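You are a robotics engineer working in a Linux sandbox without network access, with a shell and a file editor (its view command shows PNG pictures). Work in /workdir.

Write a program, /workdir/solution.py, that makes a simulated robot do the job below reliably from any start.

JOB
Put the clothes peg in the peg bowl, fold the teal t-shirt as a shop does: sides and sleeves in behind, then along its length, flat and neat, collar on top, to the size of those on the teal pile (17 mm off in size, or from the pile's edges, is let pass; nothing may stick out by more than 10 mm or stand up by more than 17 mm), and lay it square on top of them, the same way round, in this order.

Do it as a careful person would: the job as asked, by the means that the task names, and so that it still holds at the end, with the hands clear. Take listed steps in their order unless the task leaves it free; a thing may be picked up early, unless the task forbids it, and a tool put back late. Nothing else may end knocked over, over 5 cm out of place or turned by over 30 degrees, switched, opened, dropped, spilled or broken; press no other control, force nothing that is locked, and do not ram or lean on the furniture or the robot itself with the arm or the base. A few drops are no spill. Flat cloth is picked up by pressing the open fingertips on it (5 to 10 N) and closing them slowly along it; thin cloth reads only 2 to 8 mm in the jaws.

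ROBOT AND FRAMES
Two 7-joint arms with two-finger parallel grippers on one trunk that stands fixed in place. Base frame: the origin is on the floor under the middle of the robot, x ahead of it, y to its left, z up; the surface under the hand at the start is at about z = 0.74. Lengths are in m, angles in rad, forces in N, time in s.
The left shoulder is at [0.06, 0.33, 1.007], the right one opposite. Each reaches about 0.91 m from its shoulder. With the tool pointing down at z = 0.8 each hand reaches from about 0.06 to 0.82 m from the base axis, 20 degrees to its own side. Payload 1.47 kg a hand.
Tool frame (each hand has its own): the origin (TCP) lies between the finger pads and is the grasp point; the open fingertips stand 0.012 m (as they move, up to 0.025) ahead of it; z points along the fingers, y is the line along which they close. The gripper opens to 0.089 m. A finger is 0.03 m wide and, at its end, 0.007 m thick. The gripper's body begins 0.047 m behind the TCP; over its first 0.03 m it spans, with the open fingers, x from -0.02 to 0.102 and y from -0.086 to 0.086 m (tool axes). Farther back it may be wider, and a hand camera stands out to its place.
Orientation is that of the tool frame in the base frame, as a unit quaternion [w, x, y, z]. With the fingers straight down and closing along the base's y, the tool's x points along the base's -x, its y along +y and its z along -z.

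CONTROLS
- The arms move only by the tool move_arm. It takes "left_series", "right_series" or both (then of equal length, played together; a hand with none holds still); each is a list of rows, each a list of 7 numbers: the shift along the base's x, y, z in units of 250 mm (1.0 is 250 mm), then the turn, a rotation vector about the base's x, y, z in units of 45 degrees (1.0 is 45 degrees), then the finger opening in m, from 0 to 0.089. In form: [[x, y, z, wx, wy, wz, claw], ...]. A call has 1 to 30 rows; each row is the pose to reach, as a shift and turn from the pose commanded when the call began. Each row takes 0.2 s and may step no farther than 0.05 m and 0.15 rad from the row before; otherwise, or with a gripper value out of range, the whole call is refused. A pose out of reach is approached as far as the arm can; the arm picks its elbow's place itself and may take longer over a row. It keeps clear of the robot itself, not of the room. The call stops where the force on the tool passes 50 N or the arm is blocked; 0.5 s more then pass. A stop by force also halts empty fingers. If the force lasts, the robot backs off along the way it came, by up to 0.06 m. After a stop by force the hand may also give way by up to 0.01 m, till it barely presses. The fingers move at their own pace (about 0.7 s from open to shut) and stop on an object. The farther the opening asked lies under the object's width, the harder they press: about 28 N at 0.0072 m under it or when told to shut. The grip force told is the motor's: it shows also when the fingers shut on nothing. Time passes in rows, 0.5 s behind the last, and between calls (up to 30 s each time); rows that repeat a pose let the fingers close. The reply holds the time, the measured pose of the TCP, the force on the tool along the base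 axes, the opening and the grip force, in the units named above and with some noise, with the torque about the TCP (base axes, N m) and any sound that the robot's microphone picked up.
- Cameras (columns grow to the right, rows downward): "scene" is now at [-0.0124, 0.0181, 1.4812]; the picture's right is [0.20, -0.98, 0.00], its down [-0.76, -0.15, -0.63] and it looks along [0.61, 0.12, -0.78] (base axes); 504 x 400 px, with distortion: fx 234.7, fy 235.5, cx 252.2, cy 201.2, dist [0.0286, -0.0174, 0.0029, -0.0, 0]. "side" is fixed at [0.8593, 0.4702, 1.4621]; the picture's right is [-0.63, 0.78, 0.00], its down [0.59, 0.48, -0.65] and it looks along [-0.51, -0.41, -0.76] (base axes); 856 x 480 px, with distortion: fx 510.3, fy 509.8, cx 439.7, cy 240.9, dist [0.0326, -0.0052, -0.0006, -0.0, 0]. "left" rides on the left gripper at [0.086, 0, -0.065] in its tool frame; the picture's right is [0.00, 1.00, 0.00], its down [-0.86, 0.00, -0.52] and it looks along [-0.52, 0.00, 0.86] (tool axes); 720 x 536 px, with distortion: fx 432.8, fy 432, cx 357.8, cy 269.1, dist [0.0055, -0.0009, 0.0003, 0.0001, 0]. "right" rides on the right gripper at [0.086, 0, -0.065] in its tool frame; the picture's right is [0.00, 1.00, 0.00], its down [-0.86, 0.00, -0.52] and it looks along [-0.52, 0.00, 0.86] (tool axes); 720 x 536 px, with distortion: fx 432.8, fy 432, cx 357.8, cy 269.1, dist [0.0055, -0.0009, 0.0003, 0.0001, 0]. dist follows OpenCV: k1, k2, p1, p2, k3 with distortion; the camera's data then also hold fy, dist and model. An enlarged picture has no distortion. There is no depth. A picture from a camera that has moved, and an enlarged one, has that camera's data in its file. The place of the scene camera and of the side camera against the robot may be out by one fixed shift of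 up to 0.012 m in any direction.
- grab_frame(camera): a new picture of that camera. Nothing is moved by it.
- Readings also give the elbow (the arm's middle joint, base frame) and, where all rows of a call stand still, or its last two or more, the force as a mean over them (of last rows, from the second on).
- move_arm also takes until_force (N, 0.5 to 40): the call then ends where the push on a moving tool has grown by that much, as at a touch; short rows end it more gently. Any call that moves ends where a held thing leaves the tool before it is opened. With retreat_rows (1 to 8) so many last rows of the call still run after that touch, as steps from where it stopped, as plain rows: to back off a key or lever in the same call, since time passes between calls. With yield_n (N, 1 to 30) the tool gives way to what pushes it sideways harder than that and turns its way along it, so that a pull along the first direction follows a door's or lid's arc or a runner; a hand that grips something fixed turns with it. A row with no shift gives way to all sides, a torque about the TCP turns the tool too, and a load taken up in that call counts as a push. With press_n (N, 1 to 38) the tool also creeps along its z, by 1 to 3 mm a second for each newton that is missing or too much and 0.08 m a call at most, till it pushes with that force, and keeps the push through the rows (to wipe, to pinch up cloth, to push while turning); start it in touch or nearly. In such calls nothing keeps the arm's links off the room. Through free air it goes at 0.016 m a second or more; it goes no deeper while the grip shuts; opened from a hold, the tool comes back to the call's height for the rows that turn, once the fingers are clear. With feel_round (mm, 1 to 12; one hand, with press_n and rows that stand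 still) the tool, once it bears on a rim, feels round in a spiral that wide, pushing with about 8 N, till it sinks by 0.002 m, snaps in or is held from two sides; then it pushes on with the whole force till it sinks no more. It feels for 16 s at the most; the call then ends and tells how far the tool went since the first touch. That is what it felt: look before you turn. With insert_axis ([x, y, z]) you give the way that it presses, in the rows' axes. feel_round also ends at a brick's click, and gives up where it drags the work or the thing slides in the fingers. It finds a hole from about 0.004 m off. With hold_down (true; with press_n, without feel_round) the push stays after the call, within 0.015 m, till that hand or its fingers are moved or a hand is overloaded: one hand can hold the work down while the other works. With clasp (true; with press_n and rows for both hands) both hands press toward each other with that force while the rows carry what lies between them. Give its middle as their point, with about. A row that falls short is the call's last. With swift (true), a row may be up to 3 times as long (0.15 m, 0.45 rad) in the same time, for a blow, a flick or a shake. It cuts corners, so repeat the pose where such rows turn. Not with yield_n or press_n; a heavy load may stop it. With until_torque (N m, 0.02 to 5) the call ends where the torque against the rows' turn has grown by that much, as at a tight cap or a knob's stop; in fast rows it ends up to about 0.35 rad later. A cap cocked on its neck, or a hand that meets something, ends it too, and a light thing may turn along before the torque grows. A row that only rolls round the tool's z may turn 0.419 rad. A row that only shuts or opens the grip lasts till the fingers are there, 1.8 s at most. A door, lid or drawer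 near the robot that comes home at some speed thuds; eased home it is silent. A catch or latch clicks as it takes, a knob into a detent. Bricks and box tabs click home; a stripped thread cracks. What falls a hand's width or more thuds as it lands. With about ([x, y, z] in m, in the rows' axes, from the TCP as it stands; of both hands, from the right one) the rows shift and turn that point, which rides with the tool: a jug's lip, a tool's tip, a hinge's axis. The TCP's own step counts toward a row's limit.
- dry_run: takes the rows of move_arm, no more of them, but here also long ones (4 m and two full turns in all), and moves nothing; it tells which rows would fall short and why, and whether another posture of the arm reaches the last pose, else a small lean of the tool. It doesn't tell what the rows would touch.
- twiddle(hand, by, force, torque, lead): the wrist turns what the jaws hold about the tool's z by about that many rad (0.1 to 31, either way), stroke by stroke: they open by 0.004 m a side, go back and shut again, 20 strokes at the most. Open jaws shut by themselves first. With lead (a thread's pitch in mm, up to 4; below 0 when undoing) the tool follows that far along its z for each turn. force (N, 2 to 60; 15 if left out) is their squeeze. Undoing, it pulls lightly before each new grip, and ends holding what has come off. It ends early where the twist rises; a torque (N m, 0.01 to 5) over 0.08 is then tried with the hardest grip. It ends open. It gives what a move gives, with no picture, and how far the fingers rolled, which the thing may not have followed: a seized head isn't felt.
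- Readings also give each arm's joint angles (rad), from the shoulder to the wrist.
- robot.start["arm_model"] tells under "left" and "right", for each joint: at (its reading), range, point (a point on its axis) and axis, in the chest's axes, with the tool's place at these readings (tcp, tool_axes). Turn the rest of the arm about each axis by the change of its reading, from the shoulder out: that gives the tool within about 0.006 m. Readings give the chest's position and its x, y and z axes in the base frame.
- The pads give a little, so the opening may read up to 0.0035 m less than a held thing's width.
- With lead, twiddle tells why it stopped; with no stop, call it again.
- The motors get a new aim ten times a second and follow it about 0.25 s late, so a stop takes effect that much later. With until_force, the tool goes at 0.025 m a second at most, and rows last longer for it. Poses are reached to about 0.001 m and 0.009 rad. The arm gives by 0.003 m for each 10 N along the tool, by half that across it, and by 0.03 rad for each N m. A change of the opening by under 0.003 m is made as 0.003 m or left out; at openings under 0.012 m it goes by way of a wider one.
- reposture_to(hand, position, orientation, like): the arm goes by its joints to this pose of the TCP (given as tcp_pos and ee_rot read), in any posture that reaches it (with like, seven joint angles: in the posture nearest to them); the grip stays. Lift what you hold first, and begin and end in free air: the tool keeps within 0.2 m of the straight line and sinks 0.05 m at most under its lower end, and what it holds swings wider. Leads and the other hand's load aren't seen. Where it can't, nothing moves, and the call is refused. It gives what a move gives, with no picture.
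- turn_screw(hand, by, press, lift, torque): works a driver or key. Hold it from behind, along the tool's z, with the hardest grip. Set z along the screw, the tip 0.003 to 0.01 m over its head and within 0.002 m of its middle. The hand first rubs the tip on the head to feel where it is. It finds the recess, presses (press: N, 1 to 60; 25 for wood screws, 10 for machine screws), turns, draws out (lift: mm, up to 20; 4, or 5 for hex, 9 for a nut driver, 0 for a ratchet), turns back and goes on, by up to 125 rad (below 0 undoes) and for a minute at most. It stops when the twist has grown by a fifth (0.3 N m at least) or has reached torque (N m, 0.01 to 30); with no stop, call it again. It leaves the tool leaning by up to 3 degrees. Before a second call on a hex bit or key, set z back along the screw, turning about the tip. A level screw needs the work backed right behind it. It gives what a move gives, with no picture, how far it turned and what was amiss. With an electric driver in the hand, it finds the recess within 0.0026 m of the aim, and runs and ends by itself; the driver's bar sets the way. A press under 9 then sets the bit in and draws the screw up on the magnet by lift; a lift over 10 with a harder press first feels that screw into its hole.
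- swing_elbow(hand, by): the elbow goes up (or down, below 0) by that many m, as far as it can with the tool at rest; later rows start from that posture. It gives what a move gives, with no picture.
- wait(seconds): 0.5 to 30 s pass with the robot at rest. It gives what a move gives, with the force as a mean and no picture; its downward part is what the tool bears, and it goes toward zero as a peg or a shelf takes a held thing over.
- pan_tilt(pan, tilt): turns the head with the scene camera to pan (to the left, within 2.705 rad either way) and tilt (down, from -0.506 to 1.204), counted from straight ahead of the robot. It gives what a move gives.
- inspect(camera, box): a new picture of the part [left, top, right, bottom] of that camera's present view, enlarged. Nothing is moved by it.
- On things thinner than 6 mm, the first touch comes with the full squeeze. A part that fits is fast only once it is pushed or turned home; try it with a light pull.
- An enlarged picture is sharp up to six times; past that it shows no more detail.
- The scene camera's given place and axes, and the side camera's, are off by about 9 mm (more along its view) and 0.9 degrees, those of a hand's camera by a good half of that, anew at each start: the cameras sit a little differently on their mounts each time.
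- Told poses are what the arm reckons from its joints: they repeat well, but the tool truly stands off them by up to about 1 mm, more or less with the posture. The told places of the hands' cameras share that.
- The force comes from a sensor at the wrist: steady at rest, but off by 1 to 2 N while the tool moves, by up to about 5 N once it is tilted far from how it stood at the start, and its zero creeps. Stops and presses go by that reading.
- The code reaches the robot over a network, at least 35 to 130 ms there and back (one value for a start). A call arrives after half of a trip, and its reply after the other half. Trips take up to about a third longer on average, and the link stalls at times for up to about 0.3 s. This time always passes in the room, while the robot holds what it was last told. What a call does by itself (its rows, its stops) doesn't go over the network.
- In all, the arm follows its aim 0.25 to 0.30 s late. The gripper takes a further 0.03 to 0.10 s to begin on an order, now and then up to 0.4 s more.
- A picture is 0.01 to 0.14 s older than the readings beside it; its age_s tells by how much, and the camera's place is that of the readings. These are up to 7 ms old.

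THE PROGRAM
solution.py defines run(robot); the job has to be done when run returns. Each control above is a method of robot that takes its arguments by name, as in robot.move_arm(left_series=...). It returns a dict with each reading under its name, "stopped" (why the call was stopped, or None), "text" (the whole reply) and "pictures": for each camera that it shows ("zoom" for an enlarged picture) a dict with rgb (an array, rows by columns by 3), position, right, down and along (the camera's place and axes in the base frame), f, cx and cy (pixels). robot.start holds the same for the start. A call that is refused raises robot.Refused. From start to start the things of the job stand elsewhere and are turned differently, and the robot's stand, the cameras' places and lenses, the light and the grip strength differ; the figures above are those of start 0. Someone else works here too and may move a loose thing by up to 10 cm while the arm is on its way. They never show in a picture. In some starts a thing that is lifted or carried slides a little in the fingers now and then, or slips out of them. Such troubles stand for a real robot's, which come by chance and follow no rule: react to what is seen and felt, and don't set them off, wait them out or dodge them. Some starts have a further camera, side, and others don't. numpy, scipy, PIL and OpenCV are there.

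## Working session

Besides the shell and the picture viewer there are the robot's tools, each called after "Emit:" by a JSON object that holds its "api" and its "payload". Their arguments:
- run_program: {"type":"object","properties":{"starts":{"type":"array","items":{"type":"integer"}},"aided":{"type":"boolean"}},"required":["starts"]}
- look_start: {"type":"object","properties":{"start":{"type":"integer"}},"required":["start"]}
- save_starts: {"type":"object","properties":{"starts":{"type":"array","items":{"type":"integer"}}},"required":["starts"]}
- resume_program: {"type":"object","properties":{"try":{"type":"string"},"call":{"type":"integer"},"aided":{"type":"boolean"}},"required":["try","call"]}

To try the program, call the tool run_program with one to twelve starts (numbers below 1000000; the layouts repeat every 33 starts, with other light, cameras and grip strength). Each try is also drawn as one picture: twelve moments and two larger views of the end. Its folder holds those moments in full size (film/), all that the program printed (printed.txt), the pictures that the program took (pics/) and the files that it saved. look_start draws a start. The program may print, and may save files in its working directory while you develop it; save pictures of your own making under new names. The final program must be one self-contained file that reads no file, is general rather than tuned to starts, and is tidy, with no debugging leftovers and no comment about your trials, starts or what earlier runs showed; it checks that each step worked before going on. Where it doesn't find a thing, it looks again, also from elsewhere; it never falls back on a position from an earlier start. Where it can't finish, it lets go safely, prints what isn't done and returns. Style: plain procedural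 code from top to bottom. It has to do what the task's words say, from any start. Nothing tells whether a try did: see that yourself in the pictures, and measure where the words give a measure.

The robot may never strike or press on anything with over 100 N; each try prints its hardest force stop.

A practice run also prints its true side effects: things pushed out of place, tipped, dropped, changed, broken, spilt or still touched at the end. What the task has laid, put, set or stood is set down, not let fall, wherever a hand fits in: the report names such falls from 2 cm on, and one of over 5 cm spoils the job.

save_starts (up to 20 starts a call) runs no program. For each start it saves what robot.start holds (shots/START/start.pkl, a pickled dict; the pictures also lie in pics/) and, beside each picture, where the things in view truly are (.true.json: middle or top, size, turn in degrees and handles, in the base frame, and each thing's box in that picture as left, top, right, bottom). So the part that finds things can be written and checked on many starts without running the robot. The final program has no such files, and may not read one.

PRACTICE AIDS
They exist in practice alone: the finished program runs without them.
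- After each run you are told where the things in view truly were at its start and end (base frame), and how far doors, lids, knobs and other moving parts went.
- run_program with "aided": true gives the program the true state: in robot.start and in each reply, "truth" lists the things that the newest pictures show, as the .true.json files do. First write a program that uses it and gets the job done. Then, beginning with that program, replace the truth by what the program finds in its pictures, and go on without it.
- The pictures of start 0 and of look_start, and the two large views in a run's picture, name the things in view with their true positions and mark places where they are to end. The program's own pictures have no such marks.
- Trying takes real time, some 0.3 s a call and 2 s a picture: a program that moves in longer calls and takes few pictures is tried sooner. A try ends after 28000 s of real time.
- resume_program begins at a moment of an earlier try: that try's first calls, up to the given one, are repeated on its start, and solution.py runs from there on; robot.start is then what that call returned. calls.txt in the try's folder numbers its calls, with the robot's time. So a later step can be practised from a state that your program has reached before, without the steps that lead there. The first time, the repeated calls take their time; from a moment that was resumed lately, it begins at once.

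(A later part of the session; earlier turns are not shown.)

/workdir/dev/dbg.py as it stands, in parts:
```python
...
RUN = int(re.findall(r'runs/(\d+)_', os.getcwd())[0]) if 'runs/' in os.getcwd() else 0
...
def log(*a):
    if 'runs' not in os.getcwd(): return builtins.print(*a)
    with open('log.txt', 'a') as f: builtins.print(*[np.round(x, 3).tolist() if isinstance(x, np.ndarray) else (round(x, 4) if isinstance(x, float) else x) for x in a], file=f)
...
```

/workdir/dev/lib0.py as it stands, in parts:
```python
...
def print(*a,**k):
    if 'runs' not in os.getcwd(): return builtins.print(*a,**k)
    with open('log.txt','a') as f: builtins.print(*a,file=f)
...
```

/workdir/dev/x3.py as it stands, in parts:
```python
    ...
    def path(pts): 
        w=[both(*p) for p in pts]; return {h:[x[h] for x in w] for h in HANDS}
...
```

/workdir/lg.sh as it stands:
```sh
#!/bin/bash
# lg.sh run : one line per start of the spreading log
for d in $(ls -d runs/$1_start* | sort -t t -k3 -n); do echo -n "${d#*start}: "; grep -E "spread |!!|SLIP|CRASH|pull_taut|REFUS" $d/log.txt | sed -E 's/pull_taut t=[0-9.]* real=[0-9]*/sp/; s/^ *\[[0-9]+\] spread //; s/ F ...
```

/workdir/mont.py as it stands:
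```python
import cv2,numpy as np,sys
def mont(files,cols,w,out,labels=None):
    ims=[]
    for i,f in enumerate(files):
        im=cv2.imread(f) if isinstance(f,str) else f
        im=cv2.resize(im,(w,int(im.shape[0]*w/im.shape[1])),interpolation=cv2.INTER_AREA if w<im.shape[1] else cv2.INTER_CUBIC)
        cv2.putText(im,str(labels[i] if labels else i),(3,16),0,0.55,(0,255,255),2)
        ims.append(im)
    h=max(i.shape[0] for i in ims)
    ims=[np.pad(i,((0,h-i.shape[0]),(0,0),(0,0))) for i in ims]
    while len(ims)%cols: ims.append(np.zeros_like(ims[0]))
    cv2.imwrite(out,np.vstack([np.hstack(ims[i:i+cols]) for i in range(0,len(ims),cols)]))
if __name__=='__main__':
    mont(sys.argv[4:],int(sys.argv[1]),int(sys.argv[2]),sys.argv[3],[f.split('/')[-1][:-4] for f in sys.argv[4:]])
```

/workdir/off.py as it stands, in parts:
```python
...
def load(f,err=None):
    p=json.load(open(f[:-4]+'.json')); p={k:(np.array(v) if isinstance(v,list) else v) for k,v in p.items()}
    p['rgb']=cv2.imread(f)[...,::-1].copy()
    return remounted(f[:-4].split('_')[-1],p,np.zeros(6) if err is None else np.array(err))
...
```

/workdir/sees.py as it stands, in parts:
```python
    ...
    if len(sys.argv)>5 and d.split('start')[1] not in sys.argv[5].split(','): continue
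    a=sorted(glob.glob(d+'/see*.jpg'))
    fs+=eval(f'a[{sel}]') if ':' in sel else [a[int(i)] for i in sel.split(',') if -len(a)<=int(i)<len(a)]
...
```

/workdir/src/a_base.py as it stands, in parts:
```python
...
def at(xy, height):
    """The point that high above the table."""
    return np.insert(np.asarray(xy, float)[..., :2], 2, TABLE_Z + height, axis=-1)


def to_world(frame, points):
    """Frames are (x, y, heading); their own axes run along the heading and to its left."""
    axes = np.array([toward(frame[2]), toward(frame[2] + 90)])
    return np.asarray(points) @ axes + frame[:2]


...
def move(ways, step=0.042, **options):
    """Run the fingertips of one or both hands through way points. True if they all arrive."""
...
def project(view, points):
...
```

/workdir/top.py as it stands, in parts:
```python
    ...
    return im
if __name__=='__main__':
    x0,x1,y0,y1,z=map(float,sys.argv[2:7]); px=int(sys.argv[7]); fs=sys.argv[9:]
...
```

```bash
cd /workdir; ./lg.sh 054 | cut -c1-200; cat > fin.py <<'E'
"""fin.py run px cols [tags] [starts]: top view at the end in the pile's frame"""
from off import *
ims=[]; px=int(sys.argv[2]); tags=sys.argv[4] if len(sys.argv)>4 else 'a'
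for d in sorted(glob.glob(f'runs/{sys.argv[1]}_start*'),key=lambda d:int(d.split('start')[1])):
  s=d.split('start')[1]
  if len(sys.argv)>5 and s not in sys.argv[5].split(','): continue
  for tag in tags:
    if not os.path.exists(d+f'/end{tag}.pkl'): continue
    E=pickle.load(open(d+f'/end{tag}.pkl','rb')); P=E['pile']; v=E['views'][-1]
    g=np.linspace(0.16,-0.16,px); U,V=np.meshgrid(g,g,indexing='ij')
    uv=project(v,np.dstack([to_world(P.frame,np.stack([U,V],-1)),np.full(U.shape,0.793)])).astype(np.float32)
    im=cv2.remap(v.rgb[...,::-1].copy(),uv,None,cv2.INTER_CUBIC); im=np.uint8(255*(im/255.)**(1/1.3))
    f=lambda u,w:(int(round((0.16-w)/0.32*px)),int(round((0.16-u)/0.32*px)))
    for m,c in((0,(0,255,255)),(0.015,(0,0,255))):
        a,b=0.112+m,0.092+m
        for su in(1,-1):
            for sv in(1,-1): cv2.polylines(im,[np.array([f(su*(a-0.02),sv*b),f(su*a,sv*b),f(su*a,sv*(b-0.02))])],False,c,1)
    cv2.putText(im,s+tag,(3,18),0,0.6,(0,255,255),2); ims.append(im)
c=int(sys.argv[3]); ims+=[ims[0]*0]*(-len(ims)%c)
cv2.imwrite('v/a.png',np.vstack([np.hstack(ims[i:i+c]) for i in range(0,len(ims),c)]))
E
python3 fin.py 054 400 4 a; for s in 14 24 11 26 98 94 46 62 50 37 63 43; do echo == $s; grep -E "side -?1|half|from fold|END" runs/054_start$s/log.txt | sed -E 's/^ *\[[0-9]+\] //; s/0\.0/./g; s/, /,/g; s/own.*neck/neck/' | cut -c1-140 | tr '\n' '|'; echo; done
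```

```text
11: None 0;string 1;sp 0.46;ends 1;sp 0.305;!!194 move_arm stopped in row 1 (left hand): the he;SLIP lay_by_hem 0.0 0.0021;string 1;sp 0.505;ends 1;sp 0.46;ends 2;sp 0.3;hem 1 0.0;

14: REFUSED reposture_to it found no way there; nothing moved;None 0;string 1;sp 0.46;SLIP lay_by_ends 0.0011 0.0036;string 1;sp 0.475;ends 1;sp 0.305;REFUSED reposture_to it found no way there; nothi

24: None 0;string 1;sp 0.445;ends 1;sp 0.49;ends 2;sp 0.29;hem 1 0.0005;

26: None 0;string 1;sp 0.46;ends 1;sp 0.475;ends 2;sp 0.3;hem 1 0.0;

37: None 0;string 1;sp 0.46;ends 1;sp 0.3;hem 1 0.0;

43: None 0;string 1;sp 0.445;ends 1;sp 0.46;ends 2;sp 0.28;hem 1 0.0001;

46: None 0;string 1;sp 0.46;ends 1;sp 0.3;hem 1 0.0;SLIP fold_length 0.0888 0.03;CRASH File "solution.py", line 1374, in run | File "solution.py", line;

50: REFUSED reposture_to it found no way there; nothing moved;REFUSED reposture_to it found no way there; nothing moved;None 0;string 1;sp 0.445;ends 1;sp 0.305;hem 1 0.0;

62: None 0;string 1;sp 0.475;ends 1;sp 0.49;ends 2;sp 0.3;hem 1 0.0002;

63: None 0;string 1;sp 0.46;ends 1;sp 0.475;ends 2;sp 0.29;hem 1 0.0004;

94: None 0;string 1;sp 0.49;ends 1;sp 0.475;ends 2;sp 0.3;hem 1 0.0;

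98: None 0;string 1;sp 0.46;ends 1;sp 0.305;hem 1 0.0;

== 14
side -1 [0.31,-0.189] [.,.] [.78,.84,.88,.88,.88,.79]|side 1 [0.284,0.182] [.03,.] [.84,.86,.87,.91,.95,.95]|neck from fold [0.192,-.08] 0.781|neck from fold [0.193,-.09] 0.778|END a corners [[-116,-89],[66,-99],[67,88],[-110,87]] neck [76,-8] top 0.825 pile ([1,-1],-118.0)|END b corners [[-114,-88],[68,-98],[67,89],[-108,87]] neck [80,-5] top 0.825 pile ([1,-1],-118.0)|
== 24
side -1 [0.314,-0.238] [.,.] [.74,.78,.81,.81,.81,.78]|side 1 [0.314,0.164] [.04,.07] [.88,.93,.94,.92,.83,.94]|neck from fold [0.208,-.03] 0.787|neck from fold [0.211,-.12] 0.791|END a corners [[-105,89],[-117,-86],[97,-69],[90,66]] neck [92,-15] top 0.831 pile ([2,-1],-86.0)|END b corners [[-100,92],[-110,-84],[107,-67],[98,75]] neck [103,-11] top 0.826 pile ([2,-1],-86.0)|
== 11
side -1 [0.314,-0.214] [.,.] [.87,.92,.93,.94,.94,.9]|side 1 [0.313,0.188] [-.06,-.06] [.79,.87,.91,.92,.9,.84]|neck from fold [0.187,-.] 0.783|neck from fold [0.191,-.01] 0.776|END a corners [[-120,-94],[65,-85],[61,85],[-111,90]] neck [82,-9] top 0.819 pile ([3,0],-108.0)|END b corners [[-116,-94],[72,-80],[69,81],[-112,87]] neck [86,-4] top 0.817 pile ([3,0],-108.0)|
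== 26
side -1 [0.311,-0.227] [.,.] [.66,.7,.7,.69,.66,.59]|side 1 [0.281,0.185] [.12,.12] [.95,0.102,0.106,0.106,0.101,.92]|neck from fold [0.197,-.06] 0.792|neck from fold [0.202,-.16] 0.783|END a corners [[-117,-86],[58,-92],[74,88],[-113,84]] neck [85,-9] top 0.824 pile ([3,0],-114.0)|END b corners [[-120,-82],[62,-88],[82,81],[-113,85]] neck [88,-4] top 0.823 pile ([3,0],-114.0)|
== 98
side -1 [0.313,-0.235] [.,.] [.86,.88,.86,.85,.83,.81]|side 1 [0.312,0.227] [-.06,.05] [.78,.87,.89,.95,.93,.93]|neck from fold [0.19,-.06] 0.778|neck from fold [0.193,-.07] 0.776|END a corners [[-113,84],[-117,-88],[58,-96],[94,90]] neck [88,-4] top 0.821 pile ([1,0],-59.0)|END b corners [[-110,85],[-110,-88],[62,-92],[93,92]] neck [90,3] top 0.823 pile ([1,0],-59.0)|
== 94
side -1 [0.309,-0.229] [.,.] [.58,.61,.63,.62,.6,.55]|side 1 [0.313,0.185] [.12,.12] [0.1,0.104,0.102,0.105,0.104,0.108]|neck from fold [0.187,-.12] 0.782|neck from fold [0.196,-.11] 0.78|END a corners [[-112,-81],[64,-94],[92,68],[-104,82]] neck [91,10] top 0.829 pile ([2,-1],-111.0)|END b corners [[-105,-80],[70,-88],[104,67],[-102,85]] neck [99,15] top 0.825 pile ([2,-1],-111.0)|
== 46
half -1 [.82,.84,.86,.84,.82,.83]|side -1 [0.327,-0.214] [.,.] [.82,.84,.86,.84,.82,.82]|half 1 [0.109,0.107,0.1,.95,.95,.97]|side 1 [0.328,0.207] [-.,.06] [.86,.93,.97,.96,.95,.98]|
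== 62
half -1 [.82,.83,.82,.81,.79,.77]|side -1 [0.327,-0.226] [.,.] [.82,.83,.83,.81,.79,.77]|half 1 [0.106,0.106,0.102,.99,.98,.99]|side 1 [0.323,0.18] [-.01,.09] [.85,.94,.99,.99,.99,0.101]|neck from fold [0.197,-.03] 0.79|neck from fold [0.202,-.07] 0.783|END a corners [[-122,86],[-104,-90],[74,-81],[79,101]] neck [93,3] top 0.826 pile ([2,0],-56.0)|END b corners [[-122,86],[-103,-88],[83,-78],[87,97]] neck [100,9] top 0.823 pile ([2,0],-56.0)|
== 50
half -1 [.87,0.116,.6,.62,.63,.6]|side -1 [0.329,-0.225] [.,.] [.41,.46,.58,.64,.68,.66]|half 1 [0.153,0.165,0.131,.9,.9,.93]|side 1 [0.329,0.228] [.12,.12] [.86,.87,.91,.89,.92,.93]|neck from fold [0.195,-.23] 0.806|neck from fold [0.2,-.25] 0.787|END a corners [[-117,-82],[72,-80],[86,83],[-121,65]] neck [80,29] top 0.824 pile ([2,0],-103.0)|END b corners [[-114,-77],[74,-77],[90,86],[-118,68]] neck [84,32] top 0.826 pile ([2,0],-103.0)|
== 37
half -1 [.76,.73,.71,.71,.7,.66]|side -1 [0.325,-0.234] [.,.] [.76,.72,.7,.7,.69,.66]|half 1 [0.116,0.111,0.105,.99,.96,.88]|side 1 [0.313,0.228] [.07,.12] [.88,.94,.99,0.1,.98,.9]|neck from fold [0.196,-.] 0.792|neck from fold [0.198,-.02] 0.788|END a corners [[-114,85],[-115,-85],[88,-55],[63,92]] neck [82,-1] top 0.828 pile ([2,-5],-83.0)|END b corners [[-112,87],[-112,-81],[96,-50],[87,75]] neck [87,6] top 0.822 pile ([2,-5],-83.0)|
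== 63
half -1 [.57,.59,.62,.61,.59,.55]|side -1 [0.325,-0.224] [.,.] [.57,.59,.62,.61,.59,.55]|half 1 [0.154,0.133,0.122,0.111,0.1,.86]|side 1 [0.323,0.175] [.12,.12] [.97,0.105,0.106,0.106,.99,.88]|neck from fold [0.185,-.04] 0.79|neck from fold [0.191,-.16] 0.786|END a corners [[-111,-87],[70,-73],[80,70],[-116,81]] neck [81,15] top 0.831 pile ([3,-4],-101.0)|END b corners [[-106,-82],[72,-73],[85,76],[-114,83]] neck [86,27] top 0.827 pile ([3,-4],-101.0)|
== 43
half -1 [.71,.67,.62,.6,.61,.59]|side -1 [0.327,-0.247] [.,.] [.7,.67,.62,.6,.61,.59]|half 1 [0.143,0.131,0.119,0.114,0.1,0.106]|side 1 [0.329,0.214] [.12,.12] [.96,0.104,0.109,0.112,0.102,0.106]|neck from fold [0.195,-.05] 0.792|neck from fold [0.198,-.09] 0.784|END a corners [[-116,85],[-115,-86],[56,-112],[74,93]] neck [84,23] top 0.829 pile ([0,2],-72.0)|END b corners [[-114,86],[-114,-85],[56,-112],[76,95]] neck [87,25] top 0.829 pile ([0,2],-72.0)|
```

View /workdir/v/a.png

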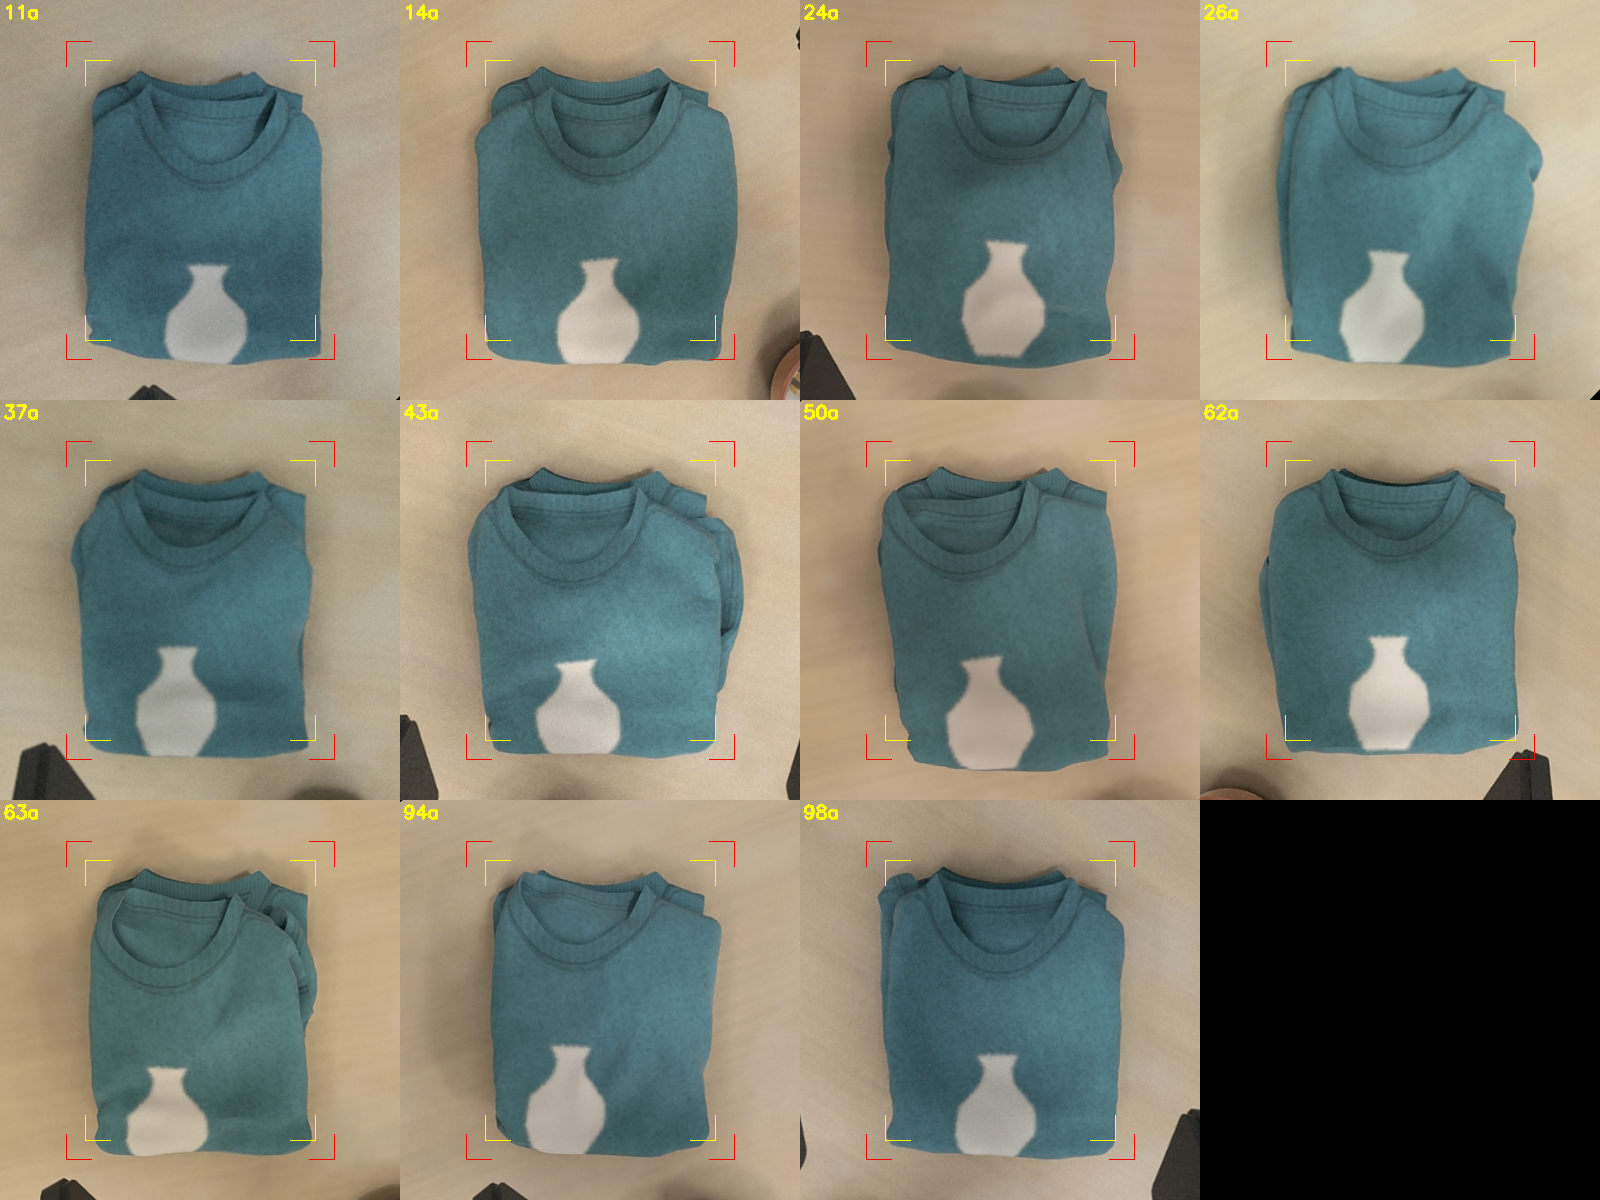

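```bash
cd /workdir
cat > hm.py <<'E'
"""hm.py run px cols [tags] [starts]: stereo height maps in the pile's frame"""
from off import *
def heights(views,frame,cell=0.001,r=0.14,hs=np.arange(0.0,0.112,0.002),win=7):
    g=np.arange(r,-r,-cell); U,V=np.meshgrid(g,g,indexing='ij'); xy=to_world(frame,np.stack([U,V],-1))
    G=[]
    for v in views:
        a=np.log(v.rgb.astype(np.float32).mean(2)+8); a=cv2.GaussianBlur(a,(0,0),0.9)-cv2.GaussianBlur(a,(0,0),6)
        a=a/(np.sqrt(cv2.GaussianBlur(a*a,(0,0),6))+0.004); G.append(a)
    C=[]
    for h in hs:
        W=np.array([cv2.remap(a,project(v,at(xy,h)).astype(np.float32),None,cv2.INTER_LINEAR) for v,a in zip(views,G)])
        C.append(cv2.GaussianBlur((W.sum(0)**2-(W**2).sum(0))/(len(W)*(len(W)-1)),(0,0),win*0.001/cell*0.6))
    C=np.array(C); return hs[C.argmax(0)],C.max(0)
if __name__=='__main__':
  ims=[]; px=int(sys.argv[2]); tags=sys.argv[4] if len(sys.argv)>4 else 'a'
  for d in sorted(glob.glob(f'runs/{sys.argv[1]}_start*'),key=lambda d:int(d.split('start')[1])):
    s=d.split('start')[1]
    if len(sys.argv)>5 and s not in sys.argv[5].split(','): continue
    for tag in tags:
        if not os.path.exists(d+f'/end{tag}.pkl'): continue
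        E=pickle.load(open(d+f'/end{tag}.pkl','rb')); H,C=heights(E['views'],E['pile'].frame); H=cv2.medianBlur(np.float32(H-0.042),5)
        core=H[140-95:140+100,140-78:140+78]; print(s+tag,'pct 10/50/90/99',np.round(np.percentile(core,[10,50,90,99])*1000),'conf',C[45:240,62:218].mean().round(2))
        im=cv2.resize(cv2.applyColorMap(np.uint8(np.clip(H/0.05,0,1)*255),cv2.COLORMAP_TURBO),(px,px))
        k=px/280; cv2.rectangle(im,(int(48*k),int(28*k)),(int(232*k),int(252*k)),(255,255,255),1); cv2.putText(im,s+tag,(3,18),0,0.6,(255,255,255),2); ims.append(im)
  bar=cv2.resize(cv2.applyColorMap(np.uint8(np.linspace(255,0,px))[:,None],cv2.COLORMAP_TURBO),(px,px))
  for k in range(0,51,10): cv2.putText(bar,str(k),(5,int(np.clip(px-k/50*px+5,14,px-2))),0,0.6,(255,255,255),2)
  ims.append(bar); c=int(sys.argv[3]); ims+=[ims[0]*0]*(-len(ims)%c)
  cv2.imwrite('v/a.png',np.vstack([np.hstack(ims[i:i+c]) for i in range(0,len(ims),c)]))
E
time python3 hm.py 054 300 4 a
```

```text
11a pct 10/50/90/99 [ 8. 22. 28. 36.] conf 0.46
14a pct 10/50/90/99 [18. 36. 46. 50.] conf 0.43
24a pct 10/50/90/99 [10. 38. 50. 54.] conf 0.47
26a pct 10/50/90/99 [14. 32. 40. 46.] conf 0.48
37a pct 10/50/90/99 [-2. 22. 32. 56.] conf 0.44
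43a pct 10/50/90/99 [12. 24. 32. 54.] conf 0.45
50a pct 10/50/90/99 [10. 34. 42. 46.] conf 0.5
62a pct 10/50/90/99 [-2. 16. 30. 36.] conf 0.48
63a pct 10/50/90/99 [14. 28. 38. 46.] conf 0.45
94a pct 10/50/90/99 [16. 26. 38. 42.] conf 0.48
98a pct 10/50/90/99 [16. 22. 32. 42.] conf 0.45
real	0m10.600s
user	0m10.289s
sys	0m0.485s
```

View /workdir/v/a.png

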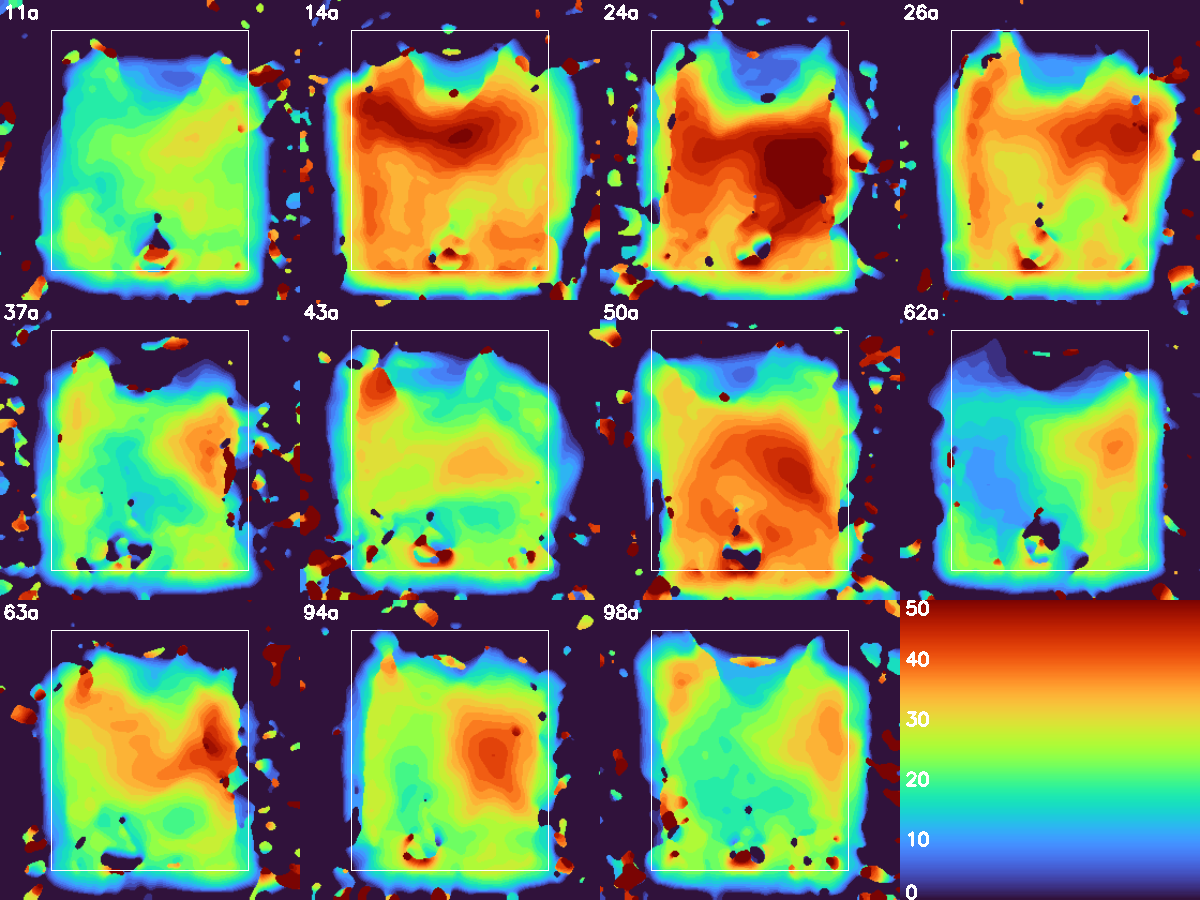

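```bash
cd /workdir && python3 - <<'E'
import glob,re
from mont import mont
fs=[]
for s in (11,14,24,26,94,98,37,43,46,50,62,63):
    d=f'runs/054_start{s}'; a=sorted(glob.glob(d+'/see*.jpg')); L=open(d+'/log.txt').read()
    k=len(re.findall(r'\] spread ',L)); fs+=(a[k-1:]+a[-1:]*3)[:7]
mont(fs,7,270,'v/a.png',[f.split('start')[1].replace('/see',':')[:-4] for f in fs])
import cv2
im=cv2.imread('v/a.png'); h=im.shape[0]//2; cv2.imwrite('v/a.png',im[:h]); cv2.imwrite('v/b.png',im[h:])
E
```

```text
(no output)
```

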